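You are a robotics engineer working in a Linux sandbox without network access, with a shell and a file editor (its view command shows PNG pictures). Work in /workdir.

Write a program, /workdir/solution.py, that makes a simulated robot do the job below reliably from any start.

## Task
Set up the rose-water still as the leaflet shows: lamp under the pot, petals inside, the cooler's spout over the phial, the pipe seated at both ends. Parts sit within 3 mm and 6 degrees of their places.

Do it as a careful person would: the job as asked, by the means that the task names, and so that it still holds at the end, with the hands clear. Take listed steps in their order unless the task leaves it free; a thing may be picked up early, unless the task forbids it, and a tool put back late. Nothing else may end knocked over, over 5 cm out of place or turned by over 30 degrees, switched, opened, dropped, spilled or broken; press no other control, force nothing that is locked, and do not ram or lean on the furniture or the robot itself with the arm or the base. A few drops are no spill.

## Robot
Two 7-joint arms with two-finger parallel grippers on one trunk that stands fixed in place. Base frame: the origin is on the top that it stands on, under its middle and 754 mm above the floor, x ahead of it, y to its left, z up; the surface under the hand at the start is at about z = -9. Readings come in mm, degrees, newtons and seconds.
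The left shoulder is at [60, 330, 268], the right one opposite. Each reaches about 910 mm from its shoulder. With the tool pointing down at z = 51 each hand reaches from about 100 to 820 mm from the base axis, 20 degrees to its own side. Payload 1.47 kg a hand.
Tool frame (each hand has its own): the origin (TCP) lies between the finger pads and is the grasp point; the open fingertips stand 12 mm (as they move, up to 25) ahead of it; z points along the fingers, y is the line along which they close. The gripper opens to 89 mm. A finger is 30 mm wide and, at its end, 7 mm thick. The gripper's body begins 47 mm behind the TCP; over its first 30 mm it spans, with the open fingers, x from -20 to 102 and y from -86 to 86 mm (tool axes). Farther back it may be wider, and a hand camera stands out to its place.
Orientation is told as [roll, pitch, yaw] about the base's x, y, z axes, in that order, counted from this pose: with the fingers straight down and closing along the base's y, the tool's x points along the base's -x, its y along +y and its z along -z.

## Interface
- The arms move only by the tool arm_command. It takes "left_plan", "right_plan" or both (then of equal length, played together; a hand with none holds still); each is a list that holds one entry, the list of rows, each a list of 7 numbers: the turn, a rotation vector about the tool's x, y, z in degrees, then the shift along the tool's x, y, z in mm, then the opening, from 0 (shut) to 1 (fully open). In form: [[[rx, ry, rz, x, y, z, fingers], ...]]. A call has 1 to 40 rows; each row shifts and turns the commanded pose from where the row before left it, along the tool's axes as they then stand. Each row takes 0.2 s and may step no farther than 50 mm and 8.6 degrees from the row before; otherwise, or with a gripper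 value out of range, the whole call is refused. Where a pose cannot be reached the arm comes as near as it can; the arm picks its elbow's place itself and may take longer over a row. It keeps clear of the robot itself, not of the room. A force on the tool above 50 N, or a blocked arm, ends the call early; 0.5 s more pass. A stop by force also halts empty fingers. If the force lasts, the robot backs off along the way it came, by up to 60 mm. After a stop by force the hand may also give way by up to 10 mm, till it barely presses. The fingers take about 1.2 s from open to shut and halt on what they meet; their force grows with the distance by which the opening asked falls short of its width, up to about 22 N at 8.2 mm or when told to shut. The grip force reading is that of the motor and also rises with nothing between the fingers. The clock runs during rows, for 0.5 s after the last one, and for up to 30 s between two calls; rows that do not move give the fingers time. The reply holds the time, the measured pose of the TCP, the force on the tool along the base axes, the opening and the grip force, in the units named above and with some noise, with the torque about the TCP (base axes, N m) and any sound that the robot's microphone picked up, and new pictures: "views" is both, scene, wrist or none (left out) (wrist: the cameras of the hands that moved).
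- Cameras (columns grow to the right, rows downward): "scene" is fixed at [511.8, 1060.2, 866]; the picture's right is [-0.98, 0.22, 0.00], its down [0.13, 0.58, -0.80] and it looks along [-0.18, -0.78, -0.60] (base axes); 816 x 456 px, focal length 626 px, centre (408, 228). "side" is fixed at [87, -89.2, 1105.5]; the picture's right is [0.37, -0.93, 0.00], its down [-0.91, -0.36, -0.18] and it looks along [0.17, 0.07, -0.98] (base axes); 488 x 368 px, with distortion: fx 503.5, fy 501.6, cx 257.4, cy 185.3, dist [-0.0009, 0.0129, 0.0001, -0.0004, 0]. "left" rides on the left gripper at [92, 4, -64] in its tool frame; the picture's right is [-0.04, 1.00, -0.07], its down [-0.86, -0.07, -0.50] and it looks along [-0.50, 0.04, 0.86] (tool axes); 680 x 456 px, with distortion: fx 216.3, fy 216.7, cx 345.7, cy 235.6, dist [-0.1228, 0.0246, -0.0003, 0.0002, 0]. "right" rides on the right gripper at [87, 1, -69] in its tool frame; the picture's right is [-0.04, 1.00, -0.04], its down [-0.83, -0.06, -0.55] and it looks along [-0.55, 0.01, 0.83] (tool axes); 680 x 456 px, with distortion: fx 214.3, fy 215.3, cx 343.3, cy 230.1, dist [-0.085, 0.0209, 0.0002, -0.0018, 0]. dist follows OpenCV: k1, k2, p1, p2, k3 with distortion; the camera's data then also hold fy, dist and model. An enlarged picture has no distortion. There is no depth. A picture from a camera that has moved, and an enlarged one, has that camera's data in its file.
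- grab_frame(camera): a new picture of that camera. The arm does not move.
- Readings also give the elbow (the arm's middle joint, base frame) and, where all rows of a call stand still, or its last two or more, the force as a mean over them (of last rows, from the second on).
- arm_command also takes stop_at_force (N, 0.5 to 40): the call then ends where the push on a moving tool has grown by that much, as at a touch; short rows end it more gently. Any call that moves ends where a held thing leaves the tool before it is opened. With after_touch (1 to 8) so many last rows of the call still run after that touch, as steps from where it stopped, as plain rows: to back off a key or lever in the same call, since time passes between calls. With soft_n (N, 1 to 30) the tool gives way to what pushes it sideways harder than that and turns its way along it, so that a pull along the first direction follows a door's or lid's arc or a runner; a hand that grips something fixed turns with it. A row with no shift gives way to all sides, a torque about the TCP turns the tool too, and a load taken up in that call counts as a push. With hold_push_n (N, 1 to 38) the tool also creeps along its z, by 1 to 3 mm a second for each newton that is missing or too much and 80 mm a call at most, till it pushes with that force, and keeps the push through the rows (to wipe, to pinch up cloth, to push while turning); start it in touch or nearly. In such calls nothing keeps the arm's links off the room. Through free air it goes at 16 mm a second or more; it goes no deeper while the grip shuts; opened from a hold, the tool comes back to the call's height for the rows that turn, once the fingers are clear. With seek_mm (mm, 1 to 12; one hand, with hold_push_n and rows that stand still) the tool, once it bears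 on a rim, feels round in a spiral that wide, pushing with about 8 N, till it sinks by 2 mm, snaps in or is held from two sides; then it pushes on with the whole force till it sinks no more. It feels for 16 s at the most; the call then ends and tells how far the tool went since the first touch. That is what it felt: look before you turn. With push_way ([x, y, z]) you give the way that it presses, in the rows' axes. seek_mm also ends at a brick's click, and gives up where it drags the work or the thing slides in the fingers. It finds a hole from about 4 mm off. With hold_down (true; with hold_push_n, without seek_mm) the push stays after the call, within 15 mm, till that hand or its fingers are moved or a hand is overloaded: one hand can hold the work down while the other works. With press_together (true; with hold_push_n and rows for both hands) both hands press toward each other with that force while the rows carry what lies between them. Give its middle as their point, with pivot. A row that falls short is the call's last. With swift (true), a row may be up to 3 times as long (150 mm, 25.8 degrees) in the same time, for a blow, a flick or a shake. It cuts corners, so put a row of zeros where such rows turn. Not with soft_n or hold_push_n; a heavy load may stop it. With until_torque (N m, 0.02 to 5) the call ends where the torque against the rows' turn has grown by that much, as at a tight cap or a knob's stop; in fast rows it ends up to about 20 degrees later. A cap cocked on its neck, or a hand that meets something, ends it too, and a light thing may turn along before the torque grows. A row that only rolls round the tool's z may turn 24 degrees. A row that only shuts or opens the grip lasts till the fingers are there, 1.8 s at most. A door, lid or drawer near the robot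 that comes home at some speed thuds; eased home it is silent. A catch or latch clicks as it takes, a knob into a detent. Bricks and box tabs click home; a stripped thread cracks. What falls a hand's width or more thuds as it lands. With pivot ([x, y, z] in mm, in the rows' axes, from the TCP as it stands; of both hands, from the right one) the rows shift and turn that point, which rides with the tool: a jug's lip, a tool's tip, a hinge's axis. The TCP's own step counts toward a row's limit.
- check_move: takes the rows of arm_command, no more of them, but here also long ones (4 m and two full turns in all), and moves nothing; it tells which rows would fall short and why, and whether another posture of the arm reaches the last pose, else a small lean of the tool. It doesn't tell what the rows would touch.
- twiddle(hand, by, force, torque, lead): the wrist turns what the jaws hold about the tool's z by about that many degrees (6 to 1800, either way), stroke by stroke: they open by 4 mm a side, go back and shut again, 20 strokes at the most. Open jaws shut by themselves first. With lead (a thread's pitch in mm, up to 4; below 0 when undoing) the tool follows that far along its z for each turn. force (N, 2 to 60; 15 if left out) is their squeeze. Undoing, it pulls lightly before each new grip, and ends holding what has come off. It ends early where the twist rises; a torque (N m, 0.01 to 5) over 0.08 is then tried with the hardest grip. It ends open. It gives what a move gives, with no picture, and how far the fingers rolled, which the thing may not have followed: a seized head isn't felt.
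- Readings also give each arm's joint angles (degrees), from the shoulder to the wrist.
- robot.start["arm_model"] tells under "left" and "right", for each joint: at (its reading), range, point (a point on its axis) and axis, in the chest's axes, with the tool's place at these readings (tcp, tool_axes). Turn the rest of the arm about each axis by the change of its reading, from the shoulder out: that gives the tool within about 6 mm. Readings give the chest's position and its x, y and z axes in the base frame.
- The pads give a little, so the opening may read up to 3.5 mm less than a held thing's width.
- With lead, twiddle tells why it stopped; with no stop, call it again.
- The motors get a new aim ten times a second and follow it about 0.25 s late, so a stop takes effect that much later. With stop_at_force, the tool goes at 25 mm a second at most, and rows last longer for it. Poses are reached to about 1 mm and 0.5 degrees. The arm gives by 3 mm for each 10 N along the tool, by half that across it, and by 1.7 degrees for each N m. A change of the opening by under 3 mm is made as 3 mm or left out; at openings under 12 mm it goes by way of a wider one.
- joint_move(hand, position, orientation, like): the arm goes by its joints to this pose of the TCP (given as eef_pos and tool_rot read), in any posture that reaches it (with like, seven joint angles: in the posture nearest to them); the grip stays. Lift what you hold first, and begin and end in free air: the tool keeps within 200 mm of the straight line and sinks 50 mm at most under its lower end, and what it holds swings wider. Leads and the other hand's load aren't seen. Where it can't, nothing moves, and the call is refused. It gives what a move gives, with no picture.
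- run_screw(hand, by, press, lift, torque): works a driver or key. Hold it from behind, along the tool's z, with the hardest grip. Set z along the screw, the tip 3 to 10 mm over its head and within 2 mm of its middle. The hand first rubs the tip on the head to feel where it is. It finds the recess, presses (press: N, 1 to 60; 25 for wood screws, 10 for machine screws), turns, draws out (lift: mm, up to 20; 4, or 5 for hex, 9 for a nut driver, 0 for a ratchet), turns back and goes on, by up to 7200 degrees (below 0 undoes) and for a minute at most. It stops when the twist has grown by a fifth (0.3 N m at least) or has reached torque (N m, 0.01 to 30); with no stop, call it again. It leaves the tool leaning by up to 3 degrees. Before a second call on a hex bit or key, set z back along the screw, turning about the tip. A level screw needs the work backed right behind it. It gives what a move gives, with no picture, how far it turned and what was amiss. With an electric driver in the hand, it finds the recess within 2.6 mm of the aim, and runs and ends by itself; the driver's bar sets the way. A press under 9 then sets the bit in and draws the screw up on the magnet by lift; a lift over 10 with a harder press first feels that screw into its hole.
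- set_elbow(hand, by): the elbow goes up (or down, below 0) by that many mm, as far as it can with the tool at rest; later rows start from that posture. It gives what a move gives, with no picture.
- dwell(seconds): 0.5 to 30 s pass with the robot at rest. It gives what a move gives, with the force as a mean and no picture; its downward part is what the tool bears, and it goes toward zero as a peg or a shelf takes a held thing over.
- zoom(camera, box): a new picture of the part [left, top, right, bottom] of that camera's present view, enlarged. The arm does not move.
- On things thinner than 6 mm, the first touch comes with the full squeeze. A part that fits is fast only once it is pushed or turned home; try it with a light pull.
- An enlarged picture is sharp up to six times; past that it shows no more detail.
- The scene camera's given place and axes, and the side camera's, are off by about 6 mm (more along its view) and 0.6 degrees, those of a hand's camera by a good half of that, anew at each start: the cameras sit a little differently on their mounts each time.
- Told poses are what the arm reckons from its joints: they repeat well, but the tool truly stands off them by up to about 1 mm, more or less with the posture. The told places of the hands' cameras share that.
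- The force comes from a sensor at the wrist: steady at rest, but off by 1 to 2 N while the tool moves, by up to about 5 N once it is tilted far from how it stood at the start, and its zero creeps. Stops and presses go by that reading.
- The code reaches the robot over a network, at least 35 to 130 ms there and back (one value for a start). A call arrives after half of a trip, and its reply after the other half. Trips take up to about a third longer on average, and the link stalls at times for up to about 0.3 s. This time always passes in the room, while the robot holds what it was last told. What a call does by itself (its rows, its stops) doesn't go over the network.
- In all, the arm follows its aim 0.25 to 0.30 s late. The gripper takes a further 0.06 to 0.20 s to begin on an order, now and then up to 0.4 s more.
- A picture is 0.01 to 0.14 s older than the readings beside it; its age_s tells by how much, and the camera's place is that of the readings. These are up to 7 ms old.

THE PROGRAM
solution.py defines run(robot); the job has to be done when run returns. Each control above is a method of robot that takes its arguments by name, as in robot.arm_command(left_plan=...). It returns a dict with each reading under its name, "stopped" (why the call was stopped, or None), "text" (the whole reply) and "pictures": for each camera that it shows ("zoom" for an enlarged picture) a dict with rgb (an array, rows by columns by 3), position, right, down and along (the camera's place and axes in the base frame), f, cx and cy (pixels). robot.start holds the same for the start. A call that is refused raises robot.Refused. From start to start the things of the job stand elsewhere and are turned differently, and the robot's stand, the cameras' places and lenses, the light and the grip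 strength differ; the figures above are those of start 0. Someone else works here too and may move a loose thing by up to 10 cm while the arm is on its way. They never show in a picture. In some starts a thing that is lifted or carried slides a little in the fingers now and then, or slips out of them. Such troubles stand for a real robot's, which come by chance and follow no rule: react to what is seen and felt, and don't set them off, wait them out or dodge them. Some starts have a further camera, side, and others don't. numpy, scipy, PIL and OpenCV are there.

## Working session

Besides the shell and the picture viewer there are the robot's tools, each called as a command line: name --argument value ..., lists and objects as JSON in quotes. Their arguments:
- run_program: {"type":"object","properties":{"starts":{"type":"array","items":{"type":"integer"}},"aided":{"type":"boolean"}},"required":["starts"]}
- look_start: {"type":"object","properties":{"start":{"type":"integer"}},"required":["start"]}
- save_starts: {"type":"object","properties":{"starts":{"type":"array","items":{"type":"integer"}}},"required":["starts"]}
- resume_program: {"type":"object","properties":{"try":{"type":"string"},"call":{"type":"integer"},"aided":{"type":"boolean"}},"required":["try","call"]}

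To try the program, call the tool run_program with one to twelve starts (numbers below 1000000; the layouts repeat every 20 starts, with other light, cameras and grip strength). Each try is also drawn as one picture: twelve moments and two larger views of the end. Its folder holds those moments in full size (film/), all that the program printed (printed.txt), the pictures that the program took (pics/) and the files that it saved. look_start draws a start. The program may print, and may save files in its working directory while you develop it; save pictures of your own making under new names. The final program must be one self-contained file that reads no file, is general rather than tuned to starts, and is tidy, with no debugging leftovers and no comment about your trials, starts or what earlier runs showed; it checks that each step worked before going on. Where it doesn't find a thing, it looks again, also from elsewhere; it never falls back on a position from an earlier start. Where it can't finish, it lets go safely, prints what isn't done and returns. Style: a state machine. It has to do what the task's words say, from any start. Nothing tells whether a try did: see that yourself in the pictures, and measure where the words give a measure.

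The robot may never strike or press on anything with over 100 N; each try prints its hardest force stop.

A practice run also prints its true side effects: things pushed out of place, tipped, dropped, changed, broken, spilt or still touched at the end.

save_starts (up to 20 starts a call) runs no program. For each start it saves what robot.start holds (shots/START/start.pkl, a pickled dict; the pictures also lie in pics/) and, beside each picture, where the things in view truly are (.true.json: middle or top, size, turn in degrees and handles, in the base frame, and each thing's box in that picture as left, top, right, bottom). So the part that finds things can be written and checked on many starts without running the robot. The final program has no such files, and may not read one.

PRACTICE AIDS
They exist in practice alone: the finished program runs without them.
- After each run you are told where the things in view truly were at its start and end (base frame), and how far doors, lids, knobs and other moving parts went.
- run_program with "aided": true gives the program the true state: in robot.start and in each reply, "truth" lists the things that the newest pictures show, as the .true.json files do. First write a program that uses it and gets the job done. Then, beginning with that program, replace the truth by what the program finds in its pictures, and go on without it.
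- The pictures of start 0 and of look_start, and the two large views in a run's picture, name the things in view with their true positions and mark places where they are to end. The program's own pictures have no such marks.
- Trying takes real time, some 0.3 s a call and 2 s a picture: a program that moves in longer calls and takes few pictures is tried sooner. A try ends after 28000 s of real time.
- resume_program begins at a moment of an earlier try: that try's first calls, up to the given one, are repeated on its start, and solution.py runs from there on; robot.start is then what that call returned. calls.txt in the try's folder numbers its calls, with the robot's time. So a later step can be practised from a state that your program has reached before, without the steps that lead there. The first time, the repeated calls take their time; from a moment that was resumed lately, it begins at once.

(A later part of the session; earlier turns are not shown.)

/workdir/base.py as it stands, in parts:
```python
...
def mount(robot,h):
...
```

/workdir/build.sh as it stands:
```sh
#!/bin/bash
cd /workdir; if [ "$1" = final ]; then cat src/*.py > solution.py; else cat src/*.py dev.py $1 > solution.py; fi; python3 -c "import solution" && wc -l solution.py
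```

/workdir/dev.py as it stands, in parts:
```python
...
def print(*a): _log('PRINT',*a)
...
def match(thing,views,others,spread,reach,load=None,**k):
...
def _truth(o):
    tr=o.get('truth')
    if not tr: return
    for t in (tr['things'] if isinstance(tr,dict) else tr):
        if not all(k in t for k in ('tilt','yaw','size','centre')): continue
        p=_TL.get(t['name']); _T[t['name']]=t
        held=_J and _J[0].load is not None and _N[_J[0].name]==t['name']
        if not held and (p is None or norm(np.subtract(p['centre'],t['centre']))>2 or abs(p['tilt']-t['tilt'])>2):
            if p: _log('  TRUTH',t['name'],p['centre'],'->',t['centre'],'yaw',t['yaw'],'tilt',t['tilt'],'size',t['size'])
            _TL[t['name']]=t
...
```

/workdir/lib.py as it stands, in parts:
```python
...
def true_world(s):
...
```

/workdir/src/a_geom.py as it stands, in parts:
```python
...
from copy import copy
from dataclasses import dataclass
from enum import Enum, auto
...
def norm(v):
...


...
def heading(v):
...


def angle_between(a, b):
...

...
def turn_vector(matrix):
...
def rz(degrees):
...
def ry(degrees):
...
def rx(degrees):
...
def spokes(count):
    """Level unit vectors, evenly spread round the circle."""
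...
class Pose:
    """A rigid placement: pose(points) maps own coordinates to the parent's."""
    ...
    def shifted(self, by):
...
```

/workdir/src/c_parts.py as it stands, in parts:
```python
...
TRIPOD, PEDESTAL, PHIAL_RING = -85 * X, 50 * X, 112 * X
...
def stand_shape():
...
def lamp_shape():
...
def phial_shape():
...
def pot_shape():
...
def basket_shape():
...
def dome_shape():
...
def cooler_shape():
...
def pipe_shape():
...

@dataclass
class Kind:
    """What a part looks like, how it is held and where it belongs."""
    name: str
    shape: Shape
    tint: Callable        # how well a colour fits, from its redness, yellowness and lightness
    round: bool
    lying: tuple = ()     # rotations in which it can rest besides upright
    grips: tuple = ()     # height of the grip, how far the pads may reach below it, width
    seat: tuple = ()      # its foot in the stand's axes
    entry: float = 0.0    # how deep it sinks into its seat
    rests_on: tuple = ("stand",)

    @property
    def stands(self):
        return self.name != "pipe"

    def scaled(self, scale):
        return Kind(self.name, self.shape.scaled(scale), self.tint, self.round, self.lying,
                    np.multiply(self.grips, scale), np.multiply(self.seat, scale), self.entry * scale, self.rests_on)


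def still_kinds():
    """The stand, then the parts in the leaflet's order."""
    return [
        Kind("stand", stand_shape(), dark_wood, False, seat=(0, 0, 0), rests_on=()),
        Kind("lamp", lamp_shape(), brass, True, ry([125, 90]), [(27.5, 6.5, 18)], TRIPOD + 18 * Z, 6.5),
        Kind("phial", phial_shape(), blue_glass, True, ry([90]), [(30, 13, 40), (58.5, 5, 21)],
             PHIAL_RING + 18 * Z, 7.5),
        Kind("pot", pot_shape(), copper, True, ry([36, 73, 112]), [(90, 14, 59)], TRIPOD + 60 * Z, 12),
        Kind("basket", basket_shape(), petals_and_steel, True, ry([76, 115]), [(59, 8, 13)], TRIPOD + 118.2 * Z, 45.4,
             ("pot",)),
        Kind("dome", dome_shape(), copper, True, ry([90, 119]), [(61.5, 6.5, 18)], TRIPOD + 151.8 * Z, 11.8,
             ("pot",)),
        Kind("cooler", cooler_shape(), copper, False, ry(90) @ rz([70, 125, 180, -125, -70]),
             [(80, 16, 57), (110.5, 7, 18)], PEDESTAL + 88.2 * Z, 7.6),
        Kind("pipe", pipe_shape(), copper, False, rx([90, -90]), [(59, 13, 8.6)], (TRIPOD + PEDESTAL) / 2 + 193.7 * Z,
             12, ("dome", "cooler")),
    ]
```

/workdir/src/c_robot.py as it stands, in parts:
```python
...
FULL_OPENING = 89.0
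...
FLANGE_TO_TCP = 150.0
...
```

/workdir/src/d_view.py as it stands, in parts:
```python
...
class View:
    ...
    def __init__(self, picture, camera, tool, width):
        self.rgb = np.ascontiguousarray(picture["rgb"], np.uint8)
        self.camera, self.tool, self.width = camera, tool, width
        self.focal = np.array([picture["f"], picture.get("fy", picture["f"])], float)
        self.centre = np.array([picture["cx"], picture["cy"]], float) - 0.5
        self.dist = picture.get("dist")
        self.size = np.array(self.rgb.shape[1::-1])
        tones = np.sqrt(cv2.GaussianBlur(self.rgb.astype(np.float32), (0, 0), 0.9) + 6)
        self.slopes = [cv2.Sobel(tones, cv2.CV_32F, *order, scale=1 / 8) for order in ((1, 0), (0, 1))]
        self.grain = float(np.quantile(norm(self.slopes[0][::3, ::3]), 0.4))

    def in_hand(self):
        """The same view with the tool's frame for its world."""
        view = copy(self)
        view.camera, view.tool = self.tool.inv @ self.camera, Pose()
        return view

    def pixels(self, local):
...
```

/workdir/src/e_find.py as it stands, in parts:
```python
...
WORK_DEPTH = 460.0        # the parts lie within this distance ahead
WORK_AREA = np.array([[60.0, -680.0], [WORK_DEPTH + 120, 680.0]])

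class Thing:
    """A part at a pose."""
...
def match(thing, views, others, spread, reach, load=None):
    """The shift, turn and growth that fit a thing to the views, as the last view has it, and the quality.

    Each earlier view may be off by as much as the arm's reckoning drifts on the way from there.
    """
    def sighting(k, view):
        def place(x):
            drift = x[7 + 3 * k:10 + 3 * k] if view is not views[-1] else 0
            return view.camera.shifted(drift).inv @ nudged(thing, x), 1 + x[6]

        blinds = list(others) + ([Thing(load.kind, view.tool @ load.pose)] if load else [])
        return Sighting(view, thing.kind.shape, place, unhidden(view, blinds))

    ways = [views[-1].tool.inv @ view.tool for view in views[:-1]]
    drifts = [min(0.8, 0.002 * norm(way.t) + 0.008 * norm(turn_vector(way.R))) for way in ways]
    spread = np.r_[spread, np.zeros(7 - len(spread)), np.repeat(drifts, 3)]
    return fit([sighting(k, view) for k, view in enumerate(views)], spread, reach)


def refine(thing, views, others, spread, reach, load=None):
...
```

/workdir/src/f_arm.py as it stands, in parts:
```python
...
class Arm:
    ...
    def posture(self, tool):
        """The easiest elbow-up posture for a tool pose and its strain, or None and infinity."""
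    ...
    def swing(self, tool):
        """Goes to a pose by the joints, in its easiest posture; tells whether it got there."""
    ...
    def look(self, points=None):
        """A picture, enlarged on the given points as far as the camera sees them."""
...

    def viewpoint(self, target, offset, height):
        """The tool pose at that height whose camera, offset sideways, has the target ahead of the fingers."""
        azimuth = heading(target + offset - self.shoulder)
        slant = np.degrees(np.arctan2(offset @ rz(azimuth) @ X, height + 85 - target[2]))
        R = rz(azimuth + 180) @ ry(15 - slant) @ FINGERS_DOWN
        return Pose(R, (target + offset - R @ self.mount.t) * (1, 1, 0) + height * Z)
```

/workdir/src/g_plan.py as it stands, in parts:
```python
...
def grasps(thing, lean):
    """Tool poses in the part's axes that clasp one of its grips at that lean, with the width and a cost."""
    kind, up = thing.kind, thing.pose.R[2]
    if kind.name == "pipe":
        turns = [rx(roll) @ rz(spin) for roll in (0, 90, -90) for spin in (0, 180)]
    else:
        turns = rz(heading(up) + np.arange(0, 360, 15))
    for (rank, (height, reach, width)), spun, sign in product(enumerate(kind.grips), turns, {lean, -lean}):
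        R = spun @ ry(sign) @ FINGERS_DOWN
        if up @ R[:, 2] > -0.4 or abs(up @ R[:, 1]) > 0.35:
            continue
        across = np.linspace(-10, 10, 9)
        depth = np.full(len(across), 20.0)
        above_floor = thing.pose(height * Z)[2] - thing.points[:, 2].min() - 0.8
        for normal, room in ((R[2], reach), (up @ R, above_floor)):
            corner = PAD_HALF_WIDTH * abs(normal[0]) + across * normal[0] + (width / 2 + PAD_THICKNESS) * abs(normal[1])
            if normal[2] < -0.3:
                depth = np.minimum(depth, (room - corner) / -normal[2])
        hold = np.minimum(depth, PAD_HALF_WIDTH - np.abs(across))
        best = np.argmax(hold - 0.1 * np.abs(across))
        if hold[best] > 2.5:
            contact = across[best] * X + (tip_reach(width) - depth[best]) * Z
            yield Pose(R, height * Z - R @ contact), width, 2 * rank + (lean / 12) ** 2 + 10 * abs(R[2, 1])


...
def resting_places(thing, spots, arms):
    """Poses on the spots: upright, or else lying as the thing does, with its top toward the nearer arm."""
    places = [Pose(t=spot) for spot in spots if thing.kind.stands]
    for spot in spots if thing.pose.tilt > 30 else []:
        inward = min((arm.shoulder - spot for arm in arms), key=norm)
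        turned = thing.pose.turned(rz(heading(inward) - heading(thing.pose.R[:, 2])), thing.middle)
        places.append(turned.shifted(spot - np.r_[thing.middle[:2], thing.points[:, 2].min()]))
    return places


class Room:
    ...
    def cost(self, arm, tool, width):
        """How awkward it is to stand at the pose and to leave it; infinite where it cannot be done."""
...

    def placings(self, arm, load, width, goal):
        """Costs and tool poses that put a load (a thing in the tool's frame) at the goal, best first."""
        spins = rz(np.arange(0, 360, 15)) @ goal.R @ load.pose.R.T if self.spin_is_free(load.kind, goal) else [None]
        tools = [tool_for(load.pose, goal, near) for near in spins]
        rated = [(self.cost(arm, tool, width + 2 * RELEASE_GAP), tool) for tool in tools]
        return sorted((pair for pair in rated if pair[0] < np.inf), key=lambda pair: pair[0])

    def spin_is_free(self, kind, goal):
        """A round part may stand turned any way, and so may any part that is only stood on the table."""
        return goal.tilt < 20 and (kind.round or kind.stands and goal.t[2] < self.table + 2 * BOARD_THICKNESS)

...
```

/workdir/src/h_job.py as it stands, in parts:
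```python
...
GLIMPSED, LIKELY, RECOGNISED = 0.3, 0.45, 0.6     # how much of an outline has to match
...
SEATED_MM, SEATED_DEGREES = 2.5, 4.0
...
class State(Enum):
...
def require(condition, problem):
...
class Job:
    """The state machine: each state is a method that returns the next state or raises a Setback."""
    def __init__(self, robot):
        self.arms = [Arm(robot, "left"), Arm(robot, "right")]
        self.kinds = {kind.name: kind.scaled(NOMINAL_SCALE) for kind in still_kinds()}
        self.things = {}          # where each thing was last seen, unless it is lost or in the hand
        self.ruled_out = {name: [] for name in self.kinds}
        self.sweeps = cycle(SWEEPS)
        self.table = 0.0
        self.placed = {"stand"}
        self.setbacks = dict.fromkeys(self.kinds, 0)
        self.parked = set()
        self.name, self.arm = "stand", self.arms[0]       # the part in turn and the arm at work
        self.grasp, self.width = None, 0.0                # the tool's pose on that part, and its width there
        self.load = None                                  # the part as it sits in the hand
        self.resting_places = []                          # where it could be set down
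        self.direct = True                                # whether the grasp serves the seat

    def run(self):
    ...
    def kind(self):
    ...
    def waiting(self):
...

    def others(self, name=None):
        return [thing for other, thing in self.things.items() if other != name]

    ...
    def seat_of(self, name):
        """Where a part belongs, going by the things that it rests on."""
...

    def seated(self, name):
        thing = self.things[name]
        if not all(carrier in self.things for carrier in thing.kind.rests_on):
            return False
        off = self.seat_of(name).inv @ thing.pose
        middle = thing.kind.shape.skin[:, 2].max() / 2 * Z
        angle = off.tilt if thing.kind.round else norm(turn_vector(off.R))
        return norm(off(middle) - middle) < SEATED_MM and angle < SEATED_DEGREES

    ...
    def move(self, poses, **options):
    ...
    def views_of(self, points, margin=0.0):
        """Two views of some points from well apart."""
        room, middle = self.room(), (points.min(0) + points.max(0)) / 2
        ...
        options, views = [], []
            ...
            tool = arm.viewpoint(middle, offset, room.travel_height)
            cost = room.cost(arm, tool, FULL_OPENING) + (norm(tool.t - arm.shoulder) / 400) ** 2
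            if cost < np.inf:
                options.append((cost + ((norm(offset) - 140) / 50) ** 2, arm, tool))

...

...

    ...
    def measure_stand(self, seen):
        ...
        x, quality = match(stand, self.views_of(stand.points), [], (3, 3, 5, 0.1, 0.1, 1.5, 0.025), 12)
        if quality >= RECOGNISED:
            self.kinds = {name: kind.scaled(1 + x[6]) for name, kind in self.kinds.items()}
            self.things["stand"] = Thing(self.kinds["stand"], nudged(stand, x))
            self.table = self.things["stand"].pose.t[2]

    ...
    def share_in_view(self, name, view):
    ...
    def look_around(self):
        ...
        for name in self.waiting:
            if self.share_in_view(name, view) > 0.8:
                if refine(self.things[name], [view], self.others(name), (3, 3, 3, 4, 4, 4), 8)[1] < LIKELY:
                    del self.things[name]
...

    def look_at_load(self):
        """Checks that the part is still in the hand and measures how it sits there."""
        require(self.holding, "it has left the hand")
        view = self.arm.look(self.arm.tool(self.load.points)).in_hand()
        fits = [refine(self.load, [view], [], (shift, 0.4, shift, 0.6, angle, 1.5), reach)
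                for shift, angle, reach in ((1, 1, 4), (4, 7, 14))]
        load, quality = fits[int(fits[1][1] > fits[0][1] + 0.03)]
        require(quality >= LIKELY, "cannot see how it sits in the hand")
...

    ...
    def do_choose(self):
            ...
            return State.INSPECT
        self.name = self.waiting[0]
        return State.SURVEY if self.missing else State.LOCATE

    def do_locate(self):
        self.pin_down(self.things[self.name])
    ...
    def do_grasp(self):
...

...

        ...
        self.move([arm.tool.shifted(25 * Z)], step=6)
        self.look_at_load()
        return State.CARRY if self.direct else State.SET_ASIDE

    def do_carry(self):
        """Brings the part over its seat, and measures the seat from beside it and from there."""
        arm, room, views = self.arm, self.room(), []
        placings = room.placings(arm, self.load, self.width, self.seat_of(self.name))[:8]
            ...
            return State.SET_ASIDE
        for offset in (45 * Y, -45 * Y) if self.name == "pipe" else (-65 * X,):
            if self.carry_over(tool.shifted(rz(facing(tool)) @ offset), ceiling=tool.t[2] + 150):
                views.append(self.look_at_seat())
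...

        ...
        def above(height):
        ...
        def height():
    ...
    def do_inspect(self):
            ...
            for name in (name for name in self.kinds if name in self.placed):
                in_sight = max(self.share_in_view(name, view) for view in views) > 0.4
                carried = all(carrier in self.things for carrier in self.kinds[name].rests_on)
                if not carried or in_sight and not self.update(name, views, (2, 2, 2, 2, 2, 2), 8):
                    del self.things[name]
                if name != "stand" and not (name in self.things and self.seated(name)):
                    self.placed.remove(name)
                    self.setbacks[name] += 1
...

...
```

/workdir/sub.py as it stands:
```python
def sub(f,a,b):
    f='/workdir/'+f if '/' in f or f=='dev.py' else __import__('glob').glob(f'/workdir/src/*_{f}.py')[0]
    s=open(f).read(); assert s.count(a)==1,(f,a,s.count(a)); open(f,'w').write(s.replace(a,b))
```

View /workdir/w/m.png

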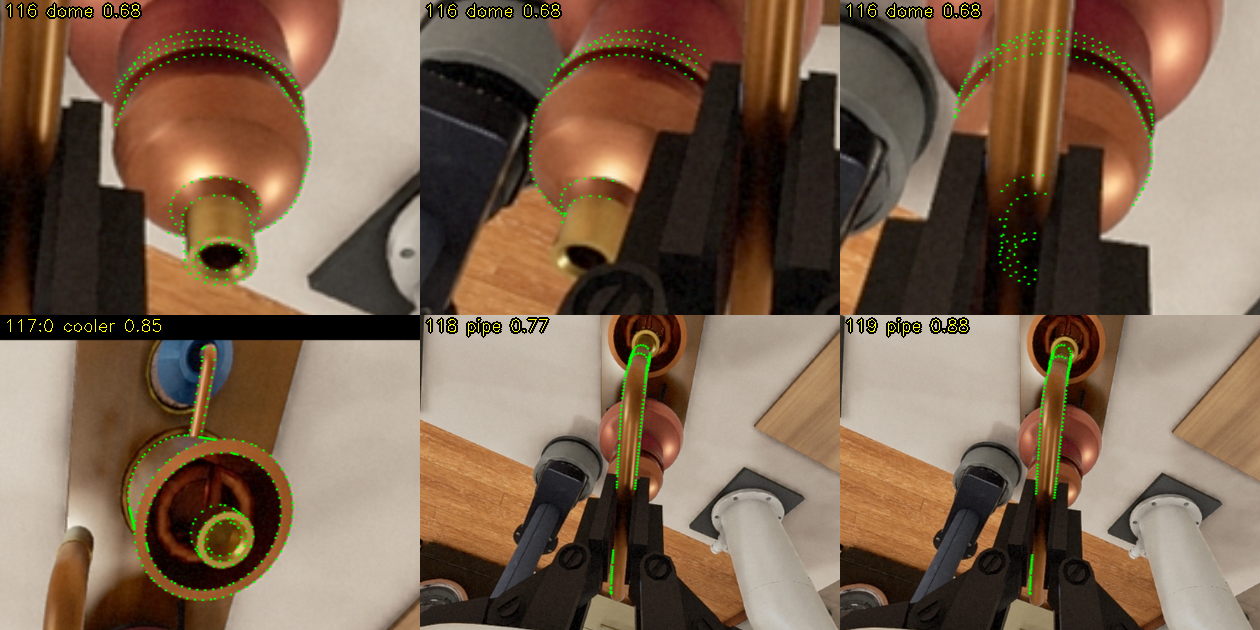

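```bash
cd /workdir && python3 - <<'E'
from sub import sub
sub('view','''    def in_hand(self):
        """The same view with the tool's frame for its world."""
        view = copy(self)
        view.camera, view.tool = self.tool.inv @ self.camera, Pose()
        return view
''','''    def relative_to(self, frame):
        """The same view with another frame for its world, in which its place is exact."""
        view = copy(self)
        view.camera, view.tool, view.most_drift = frame.inv @ self.camera, frame.inv @ self.tool, 0.0
        return view
''')
sub('view','''        self.camera, self.tool, self.width = camera, tool, width
''','''        self.camera, self.tool, self.width, self.most_drift = camera, tool, width, 0.8
''')
sub('find','''    drifts = [min(0.8, 0.002 * norm(way.t) + 0.008 * norm(turn_vector(way.R))) for way in ways]''',
'''    drifts = [min(views[0].most_drift, 0.002 * norm(way.t) + 0.008 * norm(turn_vector(way.R))) for way in ways]''')
sub('find','[[60.0, -680.0], [WORK_DEPTH + 120, 680.0]]','[[50.0, -700.0], [WORK_DEPTH + 120, 700.0]]')
sub('arm','''    def viewpoint(self, target, offset, height):
        """The tool pose at that height whose camera, offset sideways, has the target ahead of the fingers."""
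        azimuth = heading(target + offset - self.shoulder)
''','''    def viewpoint(self, target, offset, height, head_on=False):
        """The tool pose at that height whose camera, offset sideways, has the target ahead of the fingers."""
        azimuth = heading(offset if head_on else target + offset - self.shoulder)
''')
sub('job','''        self.direct = True                                # whether the grasp serves the seat
''','''        self.direct = True                                # whether it goes straight to its seat
''')
sub('job','''    def others(self, name=None):''','''    @property
    def other_arm(self):
        return self.arms[self.arm is self.arms[0]]

    def others(self, name=None):''')
sub('job','''    def seated(self, name):''','''    def seated(self, name, slack=1.0):''')
sub('job','''< SEATED_MM and angle < SEATED_DEGREES''','''< slack * SEATED_MM and angle < slack * SEATED_DEGREES''')
sub('job','''        if quality >= RECOGNISED:
            self.things[name] = thing
        return quality >= RECOGNISED
''','''        if quality >= LIKELY:
            self.things[name] = thing
        return quality >= LIKELY
''')
sub('job','''            if self.share_in_view(name, view) > 0.8:
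''','''            if self.share_in_view(name, view) > 0.8 and norm(self.things[name].middle - view.camera.t) < 450:
''')
sub('job','''    def look_at_load(self):
        """Checks that the part is still in the hand and measures how it sits there."""
        require(self.holding, "it has left the hand")
        view = self.arm.look(self.arm.tool(self.load.points)).in_hand()
        fits = [refine(self.load, [view], [], (shift, 0.4, shift, 0.6, angle, 1.5), reach)
                for shift, angle, reach in ((1, 1, 4), (4, 7, 14))]
''','''    def post_lookout(self, seat):
        """Brings the other hand to where it sees the pipe's seat broadside."""
        lookout, room, options = self.other_arm, self.room(), []
        for way, distance in product(spokes(24), (330, 400)):
            tool = lookout.viewpoint(seat(20 * Z), way * distance, room.travel_height + 20, head_on=True)
            crowding = np.exp((300 - norm(np.linspace(self.arm.shoulder, seat.t, 9) - tool.t).min()) / 60)
            options.append((room.cost(lookout, tool, FULL_OPENING) + 6 * (way @ seat.R[:, 0]) ** 4 + crowding, tool))
        self.parked.discard(lookout)
        options.sort(key=lambda option: option[0])
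        require(any(lookout.swing(tool) for cost, tool in options if cost < np.inf), "the other hand gets no view")

    def lookout_view(self):
        """The other hand's view of the load in the holding hand's frame, lined up on the parts below."""
        carriers = [self.things[name] for name in self.kind.rests_on]
        view = self.other_arm.look(np.vstack([self.arm.tool(self.load.points)] + [c.points for c in carriers]))
        shifts, qualities = zip(*(match(c, [view], self.others(c.kind.name), (3, 3, 3), 10) for c in carriers))
        require(min(qualities) >= LIKELY, "the other hand does not make out the seat")
        return view.relative_to(self.arm.tool.shifted(np.mean(shifts, axis=0)[:3]))

    def look_at_load(self, over_seat=False):
        """Checks that the part is still in the hand and measures how it sits there.

        The hand's own camera sees the pipe edge-on, so that one takes the other hand's view too.
        """
        require(self.holding, "it has left the hand")
        if self.kind.flat and not over_seat:
            return
        view = self.arm.look(self.arm.tool(self.load.points))
        views = [view.relative_to(view.tool)] + ([self.lookout_view()] if self.kind.flat else [])
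        fits = [refine(self.load, views, [], (shift, 0.4, shift, 0.6, angle, 1.5), reach)
                for shift, angle, reach in ((1, 1, 4), (4, 7, 14))]
''')
sub('job','''        for offset in (45 * Y, -45 * Y) if self.name == "pipe" else (-65 * X,):
''','''        if self.kind.flat:
            self.post_lookout(self.seat_of(self.name))
        for offset in (50 * Y, -50 * Y) if self.kind.flat else (-65 * X,):
''')
sub('job','''        self.look_at_load()
        self.move([above(height()), above(self.kind.entry + 11)], step=5, stop_at_force=6)
        self.look_at_load()
        for gap in (7, 3):
            self.move([above(self.kind.entry + gap)], step=2, stop_at_force=6)
''','''        self.look_at_load(over_seat=True)
        self.move([above(height()), above(self.kind.entry + 11)], step=5, stop_at_force=5)
        self.look_at_load(over_seat=True)
        for gap in (7, 3):
            self.move([above(self.kind.entry + gap)], step=2, stop_at_force=4)
''')
sub('job','''                in_sight = max(self.share_in_view(name, view) for view in views) > 0.4
''','''                in_sight = name == "stand" or max(self.share_in_view(name, view) for view in views) > 0.5
''')
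sub('job','''                if name != "stand" and not (name in self.things and self.seated(name)):
''','''                if name != "stand" and (name not in self.things or in_sight and not self.seated(name, slack=1.5)):
''')
sub('job','''        self.name = self.waiting[0]
''','''        self.name = self.waiting[0]
        if self.kind.covered_by in self.placed:
            return State.FINISH
''')
# kinds with keywords
import re
s=open('src/c_parts.py').read(); a=s.index('@dataclass')
s=s[:a]+'''@dataclass
class Kind:
    """What a part looks like, how it is held and where it belongs."""
    name: str
    shape: Shape
    tint: Callable            # how well a colour fits, from its redness, yellowness and lightness
    seat: tuple = (0, 0, 0)   # its foot in the stand's axes
    entry: float = 0.0        # how deep it sinks into its seat
    grips: tuple = ()         # height of the grip, how far the pads may reach below it, width
    lying: tuple = ()         # rotations in which it can rest besides upright
    rests_on: tuple = ("stand",)
    covered_by: str = ""
    round: bool = True
    flat: bool = False

    def scaled(self, scale):
        return replace(self, shape=self.shape.scaled(scale), seat=np.multiply(self.seat, scale),
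                       entry=self.entry * scale, grips=np.multiply(self.grips, scale))


def still_kinds():
    """The stand, then the parts in the leaflet's order."""
    return [
        Kind("stand", stand_shape(), dark_wood, rests_on=(), round=False),
        Kind("lamp", lamp_shape(), brass, seat=TRIPOD + 18 * Z, entry=6.5, grips=[(27.5, 6.5, 18)],
             lying=ry([125, 90]), covered_by="pot"),
        Kind("phial", phial_shape(), blue_glass, seat=PHIAL_RING + 18 * Z, entry=7.5,
             grips=[(30, 13, 40), (58.5, 5, 21)], lying=ry([90]), covered_by="cooler"),
        Kind("pot", pot_shape(), copper, seat=TRIPOD + 60 * Z, entry=12, grips=[(90, 14, 59)],
             lying=ry([36, 73, 112]), covered_by="dome"),
        Kind("basket", basket_shape(), petals_and_steel, seat=TRIPOD + 118.2 * Z, entry=45.4, grips=[(59, 8, 13)],
             lying=ry([76, 115]), rests_on=("pot",), covered_by="dome"),
        Kind("dome", dome_shape(), copper, seat=TRIPOD + 151.8 * Z, entry=11.8, grips=[(61.5, 6.5, 18)],
             lying=ry([90, 119]), rests_on=("pot",), covered_by="pipe"),
        Kind("cooler", cooler_shape(), copper, seat=PEDESTAL + 88.2 * Z, entry=7.6,
             grips=[(80, 16, 57), (110.5, 7, 18)], lying=ry(90) @ rz([70, 125, 180, -125, -70]), covered_by="pipe",
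             round=False),
        Kind("pipe", pipe_shape(), copper, seat=(TRIPOD + PEDESTAL) / 2 + 193.7 * Z, entry=12, grips=[(59, 13, 8.6)],
             lying=rx([90, -90]), rests_on=("dome", "cooler"), round=False, flat=True),
    ]
'''
open('src/c_parts.py','w').write(s)
sub('geom','import dataclass','import dataclass, replace')
sub('plan','kind.name == "pipe"','kind.flat')
sub('plan','if thing.kind.stands]','if not thing.kind.flat]')
sub('plan','kind.round or kind.stands and','kind.round or not kind.flat and')
sub('dev.py',"norm(np.subtract(p['centre'],t['centre']))>2 or","norm(np.subtract(p['centre'],t['centre']))>2.5 or")
E
./build.sh; cat > w/tlook.py <<'E'
import sys; sys.path.insert(0,'.')
from lib import *
for s in range(20):
    arms,K,W,T=true_world(s); st=W['stand'].pose
    J=Job(arms[0].robot); J.kinds=K; J.table=st.t[2]; J.things={n:Thing(K[n],st@Pose(t=K[n].seat)) for n in list(K)[:-1]}; J.name='pipe'
    o=f'{s} {st.t[:2].round()} {heading(st.R[:,0]):.0f}'
    for a in J.arms[::-1]:
        J.arm=a; got=[]; J.other_arm.swing=lambda t: got.append(t) or True; seat=J.seat_of('pipe'); J.post_lookout(seat); t=got[0]
        o+=f' | {J.other_arm.name[0]} {t.t.round()} off {abs(90-angle_between(t(J.other_arm.mount.t)-seat.t,seat.R[:,0])):.0f} str {J.other_arm.posture(t)[1]:.1f}'
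    print(o)
E
python3 w/tlook.py
```

```text
1639 solution.py
0 [229. -32.] 23 | l [-20. 136. 304.] off 28 str 0.5 | r [ 326. -306.  304.] off 0 str 0.3
1 [256. 149.] -4 | l [204. 437. 309.] off 11 str 0.2 | r [ 276. -139.  309.] off 11 str 0.8
2 [278. -35.] -174 | l [333. 257. 308.] off 13 str 0.5 | r [ 334. -326.  308.] off 1 str 0.4
3 [236.  65.] 166 | l [292. 354. 313.] off 6 str 0.3 | r [ 286. -230.  313.] off 21 str 0.6
4 [327.  74.] 161 | l [460. 336. 308.] off 3 str 0.4 | r [ 309. -216.  308.] off 11 str 0.8
5 [321.   4.] 156 | l [518. 229. 304.] off 13 str 0.4 | r [ 303. -292.  304.] off 16 str 0.6
6 [214. 130.] 89 | l [-76. 148. 315.] off 6 str 0.2 | r [-55.  -1. 315.] off 23 str 0.6
7 [291. 122.] -143 | l [185. 406. 309.] off 14 str 0.2 | r [ 480. -100.  309.] off 0 str 0.6
8 [272.  41.] -128 | l [ 15. 166. 318.] off 15 str 0.4 | r [ 457. -180.  318.] off 14 str 0.4
9 [ 260. -180.] 6 | l [278. 114. 311.] off 13 str 0.9 | r [ 201. -467.  311.] off 13 str 0.1
10 [362.  17.] 106 | l [ 93. 111. 310.] off 37 str 0.7 | r [  96. -109.  310.] off 6 str 0.7
11 [336.  88.] -156 | l [238. 357. 316.] off 1 str 0.4 | r [ 533. -135.  316.] off 13 str 0.5
12 [255. -40.] -92 | l [-14.  84. 307.] off 20 str 0.5 | r [ -11. -133.  307.] off 24 str 0.4
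13 [243. -17.] -118 | l [-22. 109. 311.] off 5 str 0.4 | r [ 486. -180.  311.] off 9 str 0.3
14 [251.  82.] 81 | l [-24. 174. 309.] off 13 str 0.3 | r [ 478. -108.  309.] off 28 str 0.4
15 [277.  94.] -14 | l [298. 393. 308.] off 6 str 0.3 | r [ 297. -192.  308.] off 21 str 0.7
16 [297.  35.] 4 | l [239. 326. 313.] off 3 str 0.4 | r [ 390. -234.  313.] off 18 str 0.5
17 [257. -91.] 163 | l [382. 175. 316.] off 5 str 0.6 | r [ 236. -383.  316.] off 9 str 0.3
18 [197. -23.] 118 | l [443. 137. 306.] off 9 str 0.4 | r [ -60. -145.  306.] off 5 str 0.3
19 [275. -44.] -90 | l [  4.  87. 313.] off 22 str 0.5 | r [   5. -133.  313.] off 22 str 0.4
```

```bash
cd /workdir && python3 - <<'E'
from sub import sub
sub('job','''            crowding = np.exp((300 - norm(np.linspace(self.arm.shoulder, seat.t, 9) - tool.t).min()) / 60)
            options.append((room.cost(lookout, tool, FULL_OPENING) + 6 * (way @ seat.R[:, 0]) ** 4 + crowding, tool))
''','''            crowding = np.exp((300 - norm(np.linspace(self.arm.shoulder, seat.t, 9) - tool.t).min()) / 60)
            options.append((room.view_cost(lookout, tool) + 6 * (way @ seat.R[:, 0]) ** 4 + crowding, tool))
''')
sub('job','''            cost = room.cost(arm, tool, FULL_OPENING) + (norm(tool.t - arm.shoulder) / 400) ** 2
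''','''            cost = room.view_cost(arm, tool)
''')
sub('plan','''    def placings(''','''    def view_cost(self, arm, tool):
        """The same for a viewpoint, which is best near the arm and has to stay well in front of the mast."""
        if min(tool.t[0], tool(-FLANGE_TO_TCP * Z)[0]) < 120:
            return np.inf
        return self.cost(arm, tool, FULL_OPENING) + (norm(tool.t - arm.shoulder) / 400) ** 2

    def placings(''')
E
python3 w/tlook.py | awk '{print $1,$0}' | cut -d'|' -f2 | tr '\n' ';' | tr -s ' '; ./build.sh
```

```text
 l [248. 251. 304.] off 29 str 0.5 ; l [204. 437. 309.] off 11 str 0.2 ; l [257. 257. 308.] off 1 str 0.6 ; l [215. 354. 313.] off 21 str 0.3 ; l [311. 359. 308.] off 26 str 0.4 ; l [378. 289. 304.] off 16 str 0.5 ; l [482. 228. 315.] off 23 str 0.2 ; l [185. 406. 309.] off 14 str 0.2 ; l [246. 342. 318.] off 43 str 0.4 ; l [278. 114. 311.] off 13 str 0.9 ; l [476. 275. 310.] off 49 str 0.4 ; l [238. 357. 316.] off 1 str 0.4 ; l [484. 156. 307.] off 38 str 0.4 ; l [220. 219. 311.] off 50 str 0.7 ; l [479. 248. 309.] off 45 str 0.2 ; l [220. 392. 308.] off 21 str 0.2 ; l [239. 326. 313.] off 3 str 0.4 ; l [308. 194. 316.] off 9 str 0.7 ; l [390. 193. 306.] off 24 str 0.4 ; l [509. 151. 313.] off 36 str 0.4 ;1645 solution.py
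```

```bash
cd /workdir && python3 - <<'E'
from sub import sub
sub('job','6 * (way @ seat.R[:, 0]) ** 4','7 * (way @ seat.R[:, 0]) ** 2')
E
python3 w/tlook.py | cut -d'|' -f2 | tr '\n' ';' | tr -s ' '; ./build.sh
```

```text
 l [248. 251. 304.] off 29 str 0.5 ; l [280. 436. 309.] off 3 str 0.2 ; l [257. 257. 308.] off 1 str 0.6 ; l [292. 354. 313.] off 6 str 0.3 ; l [387. 357. 308.] off 11 str 0.4 ; l [378. 289. 304.] off 16 str 0.5 ; l [482. 228. 315.] off 23 str 0.2 ; l [185. 406. 309.] off 14 str 0.2 ; l [246. 342. 318.] off 43 str 0.4 ; l [278. 114. 311.] off 13 str 0.9 ; l [499. 180. 310.] off 34 str 0.4 ; l [238. 357. 316.] off 1 str 0.4 ; l [456. 64. 307.] off 23 str 0.3 ; l [220. 219. 311.] off 50 str 0.7 ; l [452. 155. 309.] off 30 str 0.2 ; l [298. 393. 308.] off 6 str 0.3 ; l [239. 326. 313.] off 3 str 0.4 ; l [308. 194. 316.] off 9 str 0.7 ; l [443. 137. 306.] off 9 str 0.4 ; l [481. 57. 313.] off 21 str 0.3 ;1645 solution.py
```

run_program --starts '[61,62,63,64,68,70,72,73,74,75]' --aided true

```text
start 61: the program ran to its end; ended at 200 s after 162 calls; force stops 0; side effects: none; picture: runs/013_start61/film.png
truly, at the start (base frame, mm): still stand middle [256.0, 149.0, 37.0], turned -4.0 degrees; spirit lamp middle [267.0, 550.0, 18.0], turned -4.0 degrees; blue phial middle [140.0, -208.0, 23.0], turned -67.0 degrees; copper still pot middle [406.0, 535.0, 50.0], turned 124.0 degrees; petal basket middle [258.0, 391.0, 31.0], turned -47.0 degrees; onion dome middle [366.0, 395.0, 32.0], turned 69.0 degrees; coil cooler middle [292.0, -96.0, 56.0], turned -9.0 degrees; swan-neck pipe middle [385.0, -119.0, 33.0], turned -90.0 degrees; still leaflet middle [579.0, 155.0, 123.0], turned -96.0 degrees; pipe board middle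 [298.0, -120.0, 9.0], turned -90.0 degrees; pot board middle [346.0, 484.0, -5.0], turned -99.0 degrees; small yellow t-shirt middle [612.0, 536.0, 23.0], its own corners (two of the hem, then the upper outer ends) [[692.0, 533.0, -7.0], [619.0, 532.0, -7.0], [572.0, 639.0, -8.0], [660.0, 454.0, -8.0]], the middle of its top edge [531.0, 566.0, -4.0], 20% lying open
truly, at the end (base frame, mm): still stand middle [256.0, 149.0, 37.0], turned -4.0 degrees; spirit lamp middle [173.0, 156.0, 27.0], turned -91.0 degrees; blue phial middle [140.0, -208.0, 23.0], turned -67.0 degrees; copper still pot middle [406.0, 535.0, 50.0], turned 124.0 degrees; petal basket middle [258.0, 391.0, 31.0], turned -47.0 degrees; onion dome middle [366.0, 395.0, 32.0], turned 69.0 degrees; coil cooler middle [292.0, -96.0, 56.0], turned -9.0 degrees; swan-neck pipe middle [385.0, -119.0, 33.0], turned -90.0 degrees; pot board middle [346.0, 484.0, -5.0], turned -99.0 degrees; still leaflet middle [579.0, 155.0, 123.0], turned -96.0 degrees
CRASH

start 62: the program ran to its end; ended at 318 s after 232 calls; force stops 0; side effects: none; picture: runs/013_start62/film.png
truly, at the start (base frame, mm): still stand middle [278.0, -35.0, 41.0], turned -174.0 degrees; spirit lamp middle [183.0, 429.0, 22.0], turned 109.0 degrees; blue phial middle [226.0, -277.0, 34.0], turned 113.0 degrees; copper still pot middle [308.0, 490.0, 49.0], turned 12.0 degrees; petal basket middle [234.0, 340.0, 35.0], turned 40.0 degrees; onion dome middle [322.0, 352.0, 36.0], turned -110.0 degrees; coil cooler middle [347.0, -149.0, 59.0], turned 106.0 degrees; swan-neck pipe middle [429.0, -221.0, 37.0], turned -87.0 degrees; pipe board middle [345.0, -226.0, 13.0], turned -87.0 degrees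; still leaflet middle [583.0, 85.0, 119.0], turned -89.0 degrees; pot board middle [291.0, 351.0, 0.0], turned -86.0 degrees
truly, at the end (base frame, mm): still stand middle [278.0, -35.0, 41.0], turned -174.0 degrees; spirit lamp middle [406.0, 148.0, 15.0], turned -27.0 degrees; blue phial middle [226.0, -277.0, 34.0], turned 113.0 degrees; copper still pot middle [308.0, 490.0, 49.0], turned 12.0 degrees; petal basket middle [234.0, 340.0, 35.0], turned 40.0 degrees; onion dome middle [322.0, 352.0, 36.0], turned -110.0 degrees; coil cooler middle [347.0, -149.0, 59.0], turned 106.0 degrees; swan-neck pipe middle [429.0, -221.0, 37.0], turned -87.0 degrees

start 63: the program ran to its end; ended at 314 s after 187 calls; force stops 0; side effects: none; picture: runs/013_start63/film.png
truly, at the start (base frame, mm): still stand middle [236.0, 65.0, 40.0], turned 166.0 degrees; spirit lamp middle [272.0, 514.0, 21.0], turned 85.0 degrees; blue phial middle [303.0, -277.0, 34.0], turned -158.0 degrees; copper still pot middle [379.0, 545.0, 50.0], turned -99.0 degrees; petal basket middle [293.0, 316.0, 35.0], turned -156.0 degrees; onion dome middle [342.0, 335.0, 36.0], turned -131.0 degrees; coil cooler middle [330.0, -179.0, 59.0], turned -65.0 degrees; swan-neck pipe middle [414.0, -182.0, 37.0], turned -84.0 degrees; still leaflet middle [587.0, 92.0, 121.0], turned -93.0 degrees; pot board middle [304.0, 420.0, -2.0], turned -91.0 degrees; small yellow t-shirt middle [568.0, 498.0, 26.0], its own corners (two of the hem, then the upper outer ends) [[646.0, 506.0, -5.0], [575.0, 495.0, -5.0], [514.0, 595.0, -5.0], [626.0, 424.0, -5.0]], the middle of its top edge [483.0, 517.0, -1.0], 20% lying open; pipe board middle [327.0, -191.0, 12.0],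 turned -84.0 degrees
truly, at the end (base frame, mm): still stand middle [236.0, 65.0, 40.0], turned 166.0 degrees; spirit lamp middle [317.0, 45.0, 31.0], turned -15.0 degrees; blue phial middle [129.0, 92.0, 43.0], turned -3.0 degrees; copper still pot middle [432.0, 232.0, 45.0], turned -166.0 degrees; petal basket middle [290.0, 315.0, 35.0], turned -158.0 degrees; onion dome middle [307.0, 237.0, 19.0], turned 145.0 degrees; coil cooler middle [330.0, -179.0, 59.0], turned -65.0 degrees; swan-neck pipe middle [414.0, -182.0, 37.0], turned -84.0 degrees; pipe board middle [327.0, -191.0, 12.0], turned -84.0 degrees
CRASH

start 64: the program ran to its end; ended at 230 s after 171 calls; force stops 0; side effects: none; picture: runs/013_start64/film.png
truly, at the start (base frame, mm): still stand middle [327.0, 74.0, 39.0], turned 161.0 degrees; spirit lamp middle [262.0, 478.0, 20.0], turned -94.0 degrees; blue phial middle [189.0, -321.0, 24.0], turned 85.0 degrees; copper still pot middle [451.0, 488.0, 51.0], turned -117.0 degrees; petal basket middle [314.0, 382.0, 33.0], turned 59.0 degrees; onion dome middle [340.0, 288.0, 34.0], turned -65.0 degrees; coil cooler middle [316.0, -150.0, 57.0], turned -171.0 degrees; swan-neck pipe middle [423.0, -211.0, 35.0], turned -88.0 degrees; pipe board middle [338.0, -213.0, 11.0], turned -88.0 degrees; pot board middle [352.0, 389.0, -3.0], turned -91.0 degrees; still leaflet middle [617.0, 66.0, 125.0], turned -93.0 degrees; small yellow t-shirt middle [622.0, 452.0, 25.0], its own corners (two of the hem, then the upper outer ends) [[702.0, 454.0, -5.0], [629.0, 448.0, -5.0], [577.0, 552.0, -6.0], [675.0, 373.0, -6.0]], the middle of its top edge [540.0, 477.0, -2.0], 20% lying open
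truly, at the end (base frame, mm): still stand middle [327.0, 74.0, 39.0], turned 161.0 degrees; spirit lamp middle [404.0, 48.0, 29.0], turned -157.0 degrees; blue phial middle [373.0, -376.0, 24.0], turned -2.0 degrees; copper still pot middle [451.0, 488.0, 51.0], turned -117.0 degrees; petal basket middle [314.0, 382.0, 33.0], turned 59.0 degrees; onion dome middle [340.0, 288.0, 34.0], turned -65.0 degrees; coil cooler middle [316.0, -150.0, 57.0], turned -171.0 degrees; swan-neck pipe middle [423.0, -211.0, 35.0], turned -88.0 degrees; pot board middle [352.0, 389.0, -3.0], turned -91.0 degrees; still leaflet middle [617.0, 66.0, 125.0], turned -93.0 degrees; pipe board middle [338.0, -213.0, 11.0], turned -88.0 degrees
CRASH

start 68: the program ran to its end; ended at 607 s after 318 calls; force stops 0; side effects: none; picture: runs/013_start68/film.png
truly, at the start (base frame, mm): still stand middle [272.0, 41.0, 46.0], turned -128.0 degrees; spirit lamp middle [231.0, 412.0, 28.0], turned 128.0 degrees; blue phial middle [242.0, -404.0, 32.0], turned 121.0 degrees; copper still pot middle [352.0, 401.0, 59.0], turned -152.0 degrees; petal basket middle [248.0, 310.0, 41.0], turned -145.0 degrees; onion dome middle [341.0, 265.0, 42.0], turned 88.0 degrees; coil cooler middle [277.0, -225.0, 65.0], turned 114.0 degrees; swan-neck pipe middle [358.0, -250.0, 42.0], turned -89.0 degrees; still leaflet middle [572.0, 64.0, 132.0], turned -95.0 degrees; pipe board middle [271.0, -252.0, 18.0], turned -89.0 degrees; pot board middle [316.0, 342.0, 4.0], turned -87.0 degrees
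truly, at the end (base frame, mm): still stand middle [272.0, 41.0, 46.0], turned -128.0 degrees; spirit lamp middle [231.0, 412.0, 28.0], turned 128.0 degrees; blue phial middle [242.0, -404.0, 32.0], turned 121.0 degrees; copper still pot middle [352.0, 401.0, 59.0], turned -152.0 degrees; petal basket middle [248.0, 310.0, 41.0], turned -145.0 degrees; onion dome middle [341.0, 265.0, 42.0], turned 88.0 degrees; coil cooler middle [277.0, -225.0, 65.0], turned 114.0 degrees; swan-neck pipe middle [358.0, -250.0, 42.0], turned -89.0 degrees

start 70: the program ran to its end; ended at 241 s after 171 calls; force stops 0; side effects: none; picture: runs/013_start70/film.png
truly, at the start (base frame, mm): still stand middle [362.0, 17.0, 44.0], turned 106.0 degrees; spirit lamp middle [259.0, 412.0, 26.0], turned 52.0 degrees; blue phial middle [202.0, -344.0, 37.0], turned 176.0 degrees; copper still pot middle [407.0, 404.0, 56.0], turned -80.0 degrees; petal basket middle [242.0, 301.0, 38.0], turned 76.0 degrees; onion dome middle [359.0, 282.0, 39.0], turned 106.0 degrees; coil cooler middle [284.0, -204.0, 62.0], turned -87.0 degrees; swan-neck pipe middle [382.0, -277.0, 40.0], turned -92.0 degrees; still leaflet middle [584.0, -30.0, 124.0], turned -96.0 degrees; pipe board middle [297.0, -274.0, 16.0], turned -92.0 degrees; pot board middle [342.0, 337.0, 3.0], turned -97.0 degrees; small yellow t-shirt middle [600.0, 374.0, 31.0], its own corners (two of the hem, then the upper outer ends) [[679.0, 374.0, 1.0], [606.0, 370.0, 1.0], [556.0, 476.0, 0.0], [650.0, 294.0, 0.0]], the middle of its top edge [517.0, 402.0, 4.0], 20% lying open
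truly, at the end (base frame, mm): still stand middle [362.0, 17.0, 44.0], turned 106.0 degrees; spirit lamp middle [383.0, -60.0, 34.0], turned -37.0 degrees; blue phial middle [328.0, -434.0, 30.0], turned -161.0 degrees; copper still pot middle [407.0, 404.0, 56.0], turned -80.0 degrees; petal basket middle [242.0, 301.0, 38.0], turned 76.0 degrees; onion dome middle [359.0, 282.0, 39.0], turned 106.0 degrees; coil cooler middle [284.0, -204.0, 62.0], turned -87.0 degrees; swan-neck pipe middle [382.0, -277.0, 40.0], turned -92.0 degrees; still leaflet middle [584.0, -30.0, 124.0], turned -96.0 degrees; pipe board middle [297.0, -274.0, 16.0], turned -92.0 degrees
CRASH

start 72: the program ran to its end; ended at 289 s after 220 calls; force stops 0; side effects: none; picture: runs/013_start72/film.png
truly, at the start (base frame, mm): still stand middle [255.0, -40.0, 43.0], turned -92.0 degrees; spirit lamp middle [175.0, 280.0, 25.0], turned 151.0 degrees; blue phial middle [249.0, -403.0, 37.0], turned -56.0 degrees; copper still pot middle [368.0, 361.0, 55.0], turned 127.0 degrees; petal basket middle [262.0, 261.0, 38.0], turned -108.0 degrees; onion dome middle [326.0, 255.0, 39.0], turned 85.0 degrees; coil cooler middle [317.0, -244.0, 61.0], turned 173.0 degrees; swan-neck pipe middle [417.0, -282.0, 40.0], turned -81.0 degrees; still leaflet middle [591.0, 55.0, 125.0], turned -82.0 degrees; pipe board middle [334.0, -295.0, 16.0], turned -81.0 degrees; pot board middle [307.0, 299.0, 3.0], turned -83.0 degrees
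truly, at the end (base frame, mm): still stand middle [255.0, -40.0, 43.0], turned -92.0 degrees; spirit lamp middle [257.0, 38.0, 34.0], turned 166.0 degrees; blue phial middle [252.0, -143.0, 46.0], turned 46.0 degrees; copper still pot middle [421.0, 151.0, 47.0], turned 161.0 degrees; petal basket middle [262.0, 261.0, 38.0], turned -108.0 degrees; onion dome middle [326.0, 255.0, 39.0], turned 85.0 degrees; coil cooler middle [317.0, -244.0, 61.0], turned 173.0 degrees; swan-neck pipe middle [417.0, -282.0, 40.0], turned -81.0 degrees; pipe board middle [334.0, -295.0, 16.0], turned -81.0 degrees
CRASH

start 73: the program ran to its end; ended at 508 s after 408 calls; force stops 0; side effects: none; picture: runs/013_start73/film.png
truly, at the start (base frame, mm): still stand middle [243.0, -17.0, 41.0], turned -118.0 degrees; spirit lamp middle [186.0, 346.0, 21.0], turned -32.0 degrees; blue phial middle [286.0, -433.0, 34.0], turned -60.0 degrees; copper still pot middle [325.0, 325.0, 53.0], turned -51.0 degrees; petal basket middle [212.0, 161.0, 30.0], turned -144.0 degrees; onion dome middle [300.0, 224.0, 35.0], turned -7.0 degrees; coil cooler middle [330.0, -249.0, 59.0], turned 37.0 degrees; swan-neck pipe middle [431.0, -307.0, 37.0], turned -79.0 degrees; still leaflet middle [591.0, 14.0, 127.0], turned -81.0 degrees; pipe board middle [347.0, -324.0, 12.0], turned -79.0 degrees; pot board middle [305.0, 290.0, -1.0], turned -88.0 degrees; small yellow t-shirt middle [547.0, 378.0, 27.0], its own corners (two of the hem, then the upper outer ends) [[625.0, 390.0, -4.0], [554.0, 375.0, -4.0], [489.0, 472.0, -4.0], [608.0, 306.0, -4.0]], the middle of its top edge [462.0, 394.0, 0.0], 20% lying open
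truly, at the end (base frame, mm): still stand middle [243.0, -17.0, 41.0], turned -118.0 degrees; spirit lamp middle [282.0, 54.0, 31.0], turned -121.0 degrees; blue phial middle [192.0, -111.0, 43.0], turned 19.0 degrees; copper still pot middle [281.0, 55.0, 103.0], turned -110.0 degrees; petal basket middle [281.0, 54.0, 140.0], turned 23.0 degrees; onion dome middle [281.0, 55.0, 174.0], turned -40.0 degrees; coil cooler middle [238.0, -56.0, 136.0], turned 13.0 degrees; swan-neck pipe middle [251.0, -2.0, 213.0], turned -118.0 degrees
CRASH

start 74: the program ran to its end; ended at 334 s after 262 calls; force stops 0; side effects: none; picture: runs/013_start74/film.png
truly, at the start (base frame, mm): still stand middle [251.0, 82.0, 43.0], turned 81.0 degrees; spirit lamp middle [207.0, 477.0, 26.0], turned 50.0 degrees; blue phial middle [256.0, -277.0, 37.0], turned 49.0 degrees; copper still pot middle [329.0, 455.0, 56.0], turned 103.0 degrees; petal basket middle [181.0, 312.0, 38.0], turned 26.0 degrees; onion dome middle [282.0, 343.0, 39.0], turned 47.0 degrees; coil cooler middle [372.0, -128.0, 61.0], turned -13.0 degrees; swan-neck pipe middle [441.0, -210.0, 40.0], turned -80.0 degrees; pipe board middle [358.0, -225.0, 16.0], turned -80.0 degrees; still leaflet middle [587.0, 127.0, 130.0], turned -82.0 degrees; pot board middle [280.0, 383.0, 3.0], turned -84.0 degrees
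truly, at the end (base frame, mm): still stand middle [251.0, 82.0, 43.0], turned 81.0 degrees; spirit lamp middle [238.0, 3.0, 34.0], turned -105.0 degrees; blue phial middle [268.0, 185.0, 46.0], turned 114.0 degrees; copper still pot middle [238.0, 4.0, 104.0], turned 13.0 degrees; petal basket middle [179.0, 389.0, 38.0], turned 23.0 degrees; onion dome middle [282.0, 343.0, 39.0], turned 47.0 degrees; coil cooler middle [372.0, -128.0, 61.0], turned -13.0 degrees; swan-neck pipe middle [441.0, -210.0, 40.0], turned -80.0 degrees; pot board middle [280.0, 383.0, 3.0], turned -84.0 degrees; pipe board middle [358.0, -225.0, 16.0], turned -80.0 degrees
CRASH

start 75: the program ran to its end; ended at 445 s after 336 calls; force stops 0; side effects: none; picture: runs/013_start75/film.png
truly, at the start (base frame, mm): still stand middle [277.0, 94.0, 40.0], turned -14.0 degrees; spirit lamp middle [201.0, 363.0, 22.0], turned -128.0 degrees; blue phial middle [187.0, -422.0, 26.0], turned -176.0 degrees; copper still pot middle [388.0, 444.0, 53.0], turned -61.0 degrees; petal basket middle [244.0, 268.0, 35.0], turned 88.0 degrees; onion dome middle [297.0, 332.0, 36.0], turned 144.0 degrees; coil cooler middle [302.0, -186.0, 59.0], turned 84.0 degrees; swan-neck pipe middle [414.0, -261.0, 37.0], turned -85.0 degrees; pipe board middle [329.0, -268.0, 13.0], turned -85.0 degrees; still leaflet middle [570.0, 34.0, 126.0], turned -88.0 degrees; pot board middle [301.0, 339.0, -1.0], turned -87.0 degrees
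truly, at the end (base frame, mm): still stand middle [277.0, 94.0, 40.0], turned -14.0 degrees; spirit lamp middle [199.0, 114.0, 31.0], turned 142.0 degrees; blue phial middle [381.0, 68.0, 43.0], turned -162.0 degrees; copper still pot middle [199.0, 114.0, 102.0], turned -136.0 degrees; petal basket middle [199.0, 113.0, 139.0], turned 43.0 degrees; onion dome middle [298.0, 348.0, 36.0], turned 148.0 degrees; coil cooler middle [302.0, -186.0, 59.0], turned 84.0 degrees; swan-neck pipe middle [414.0, -261.0, 37.0], turned -85.0 degrees; pot board middle [301.0, 339.0, -1.0], turned -87.0 degrees; still leaflet middle [570.0, 34.0, 126.0], turned -88.0 degrees
CRASH
```

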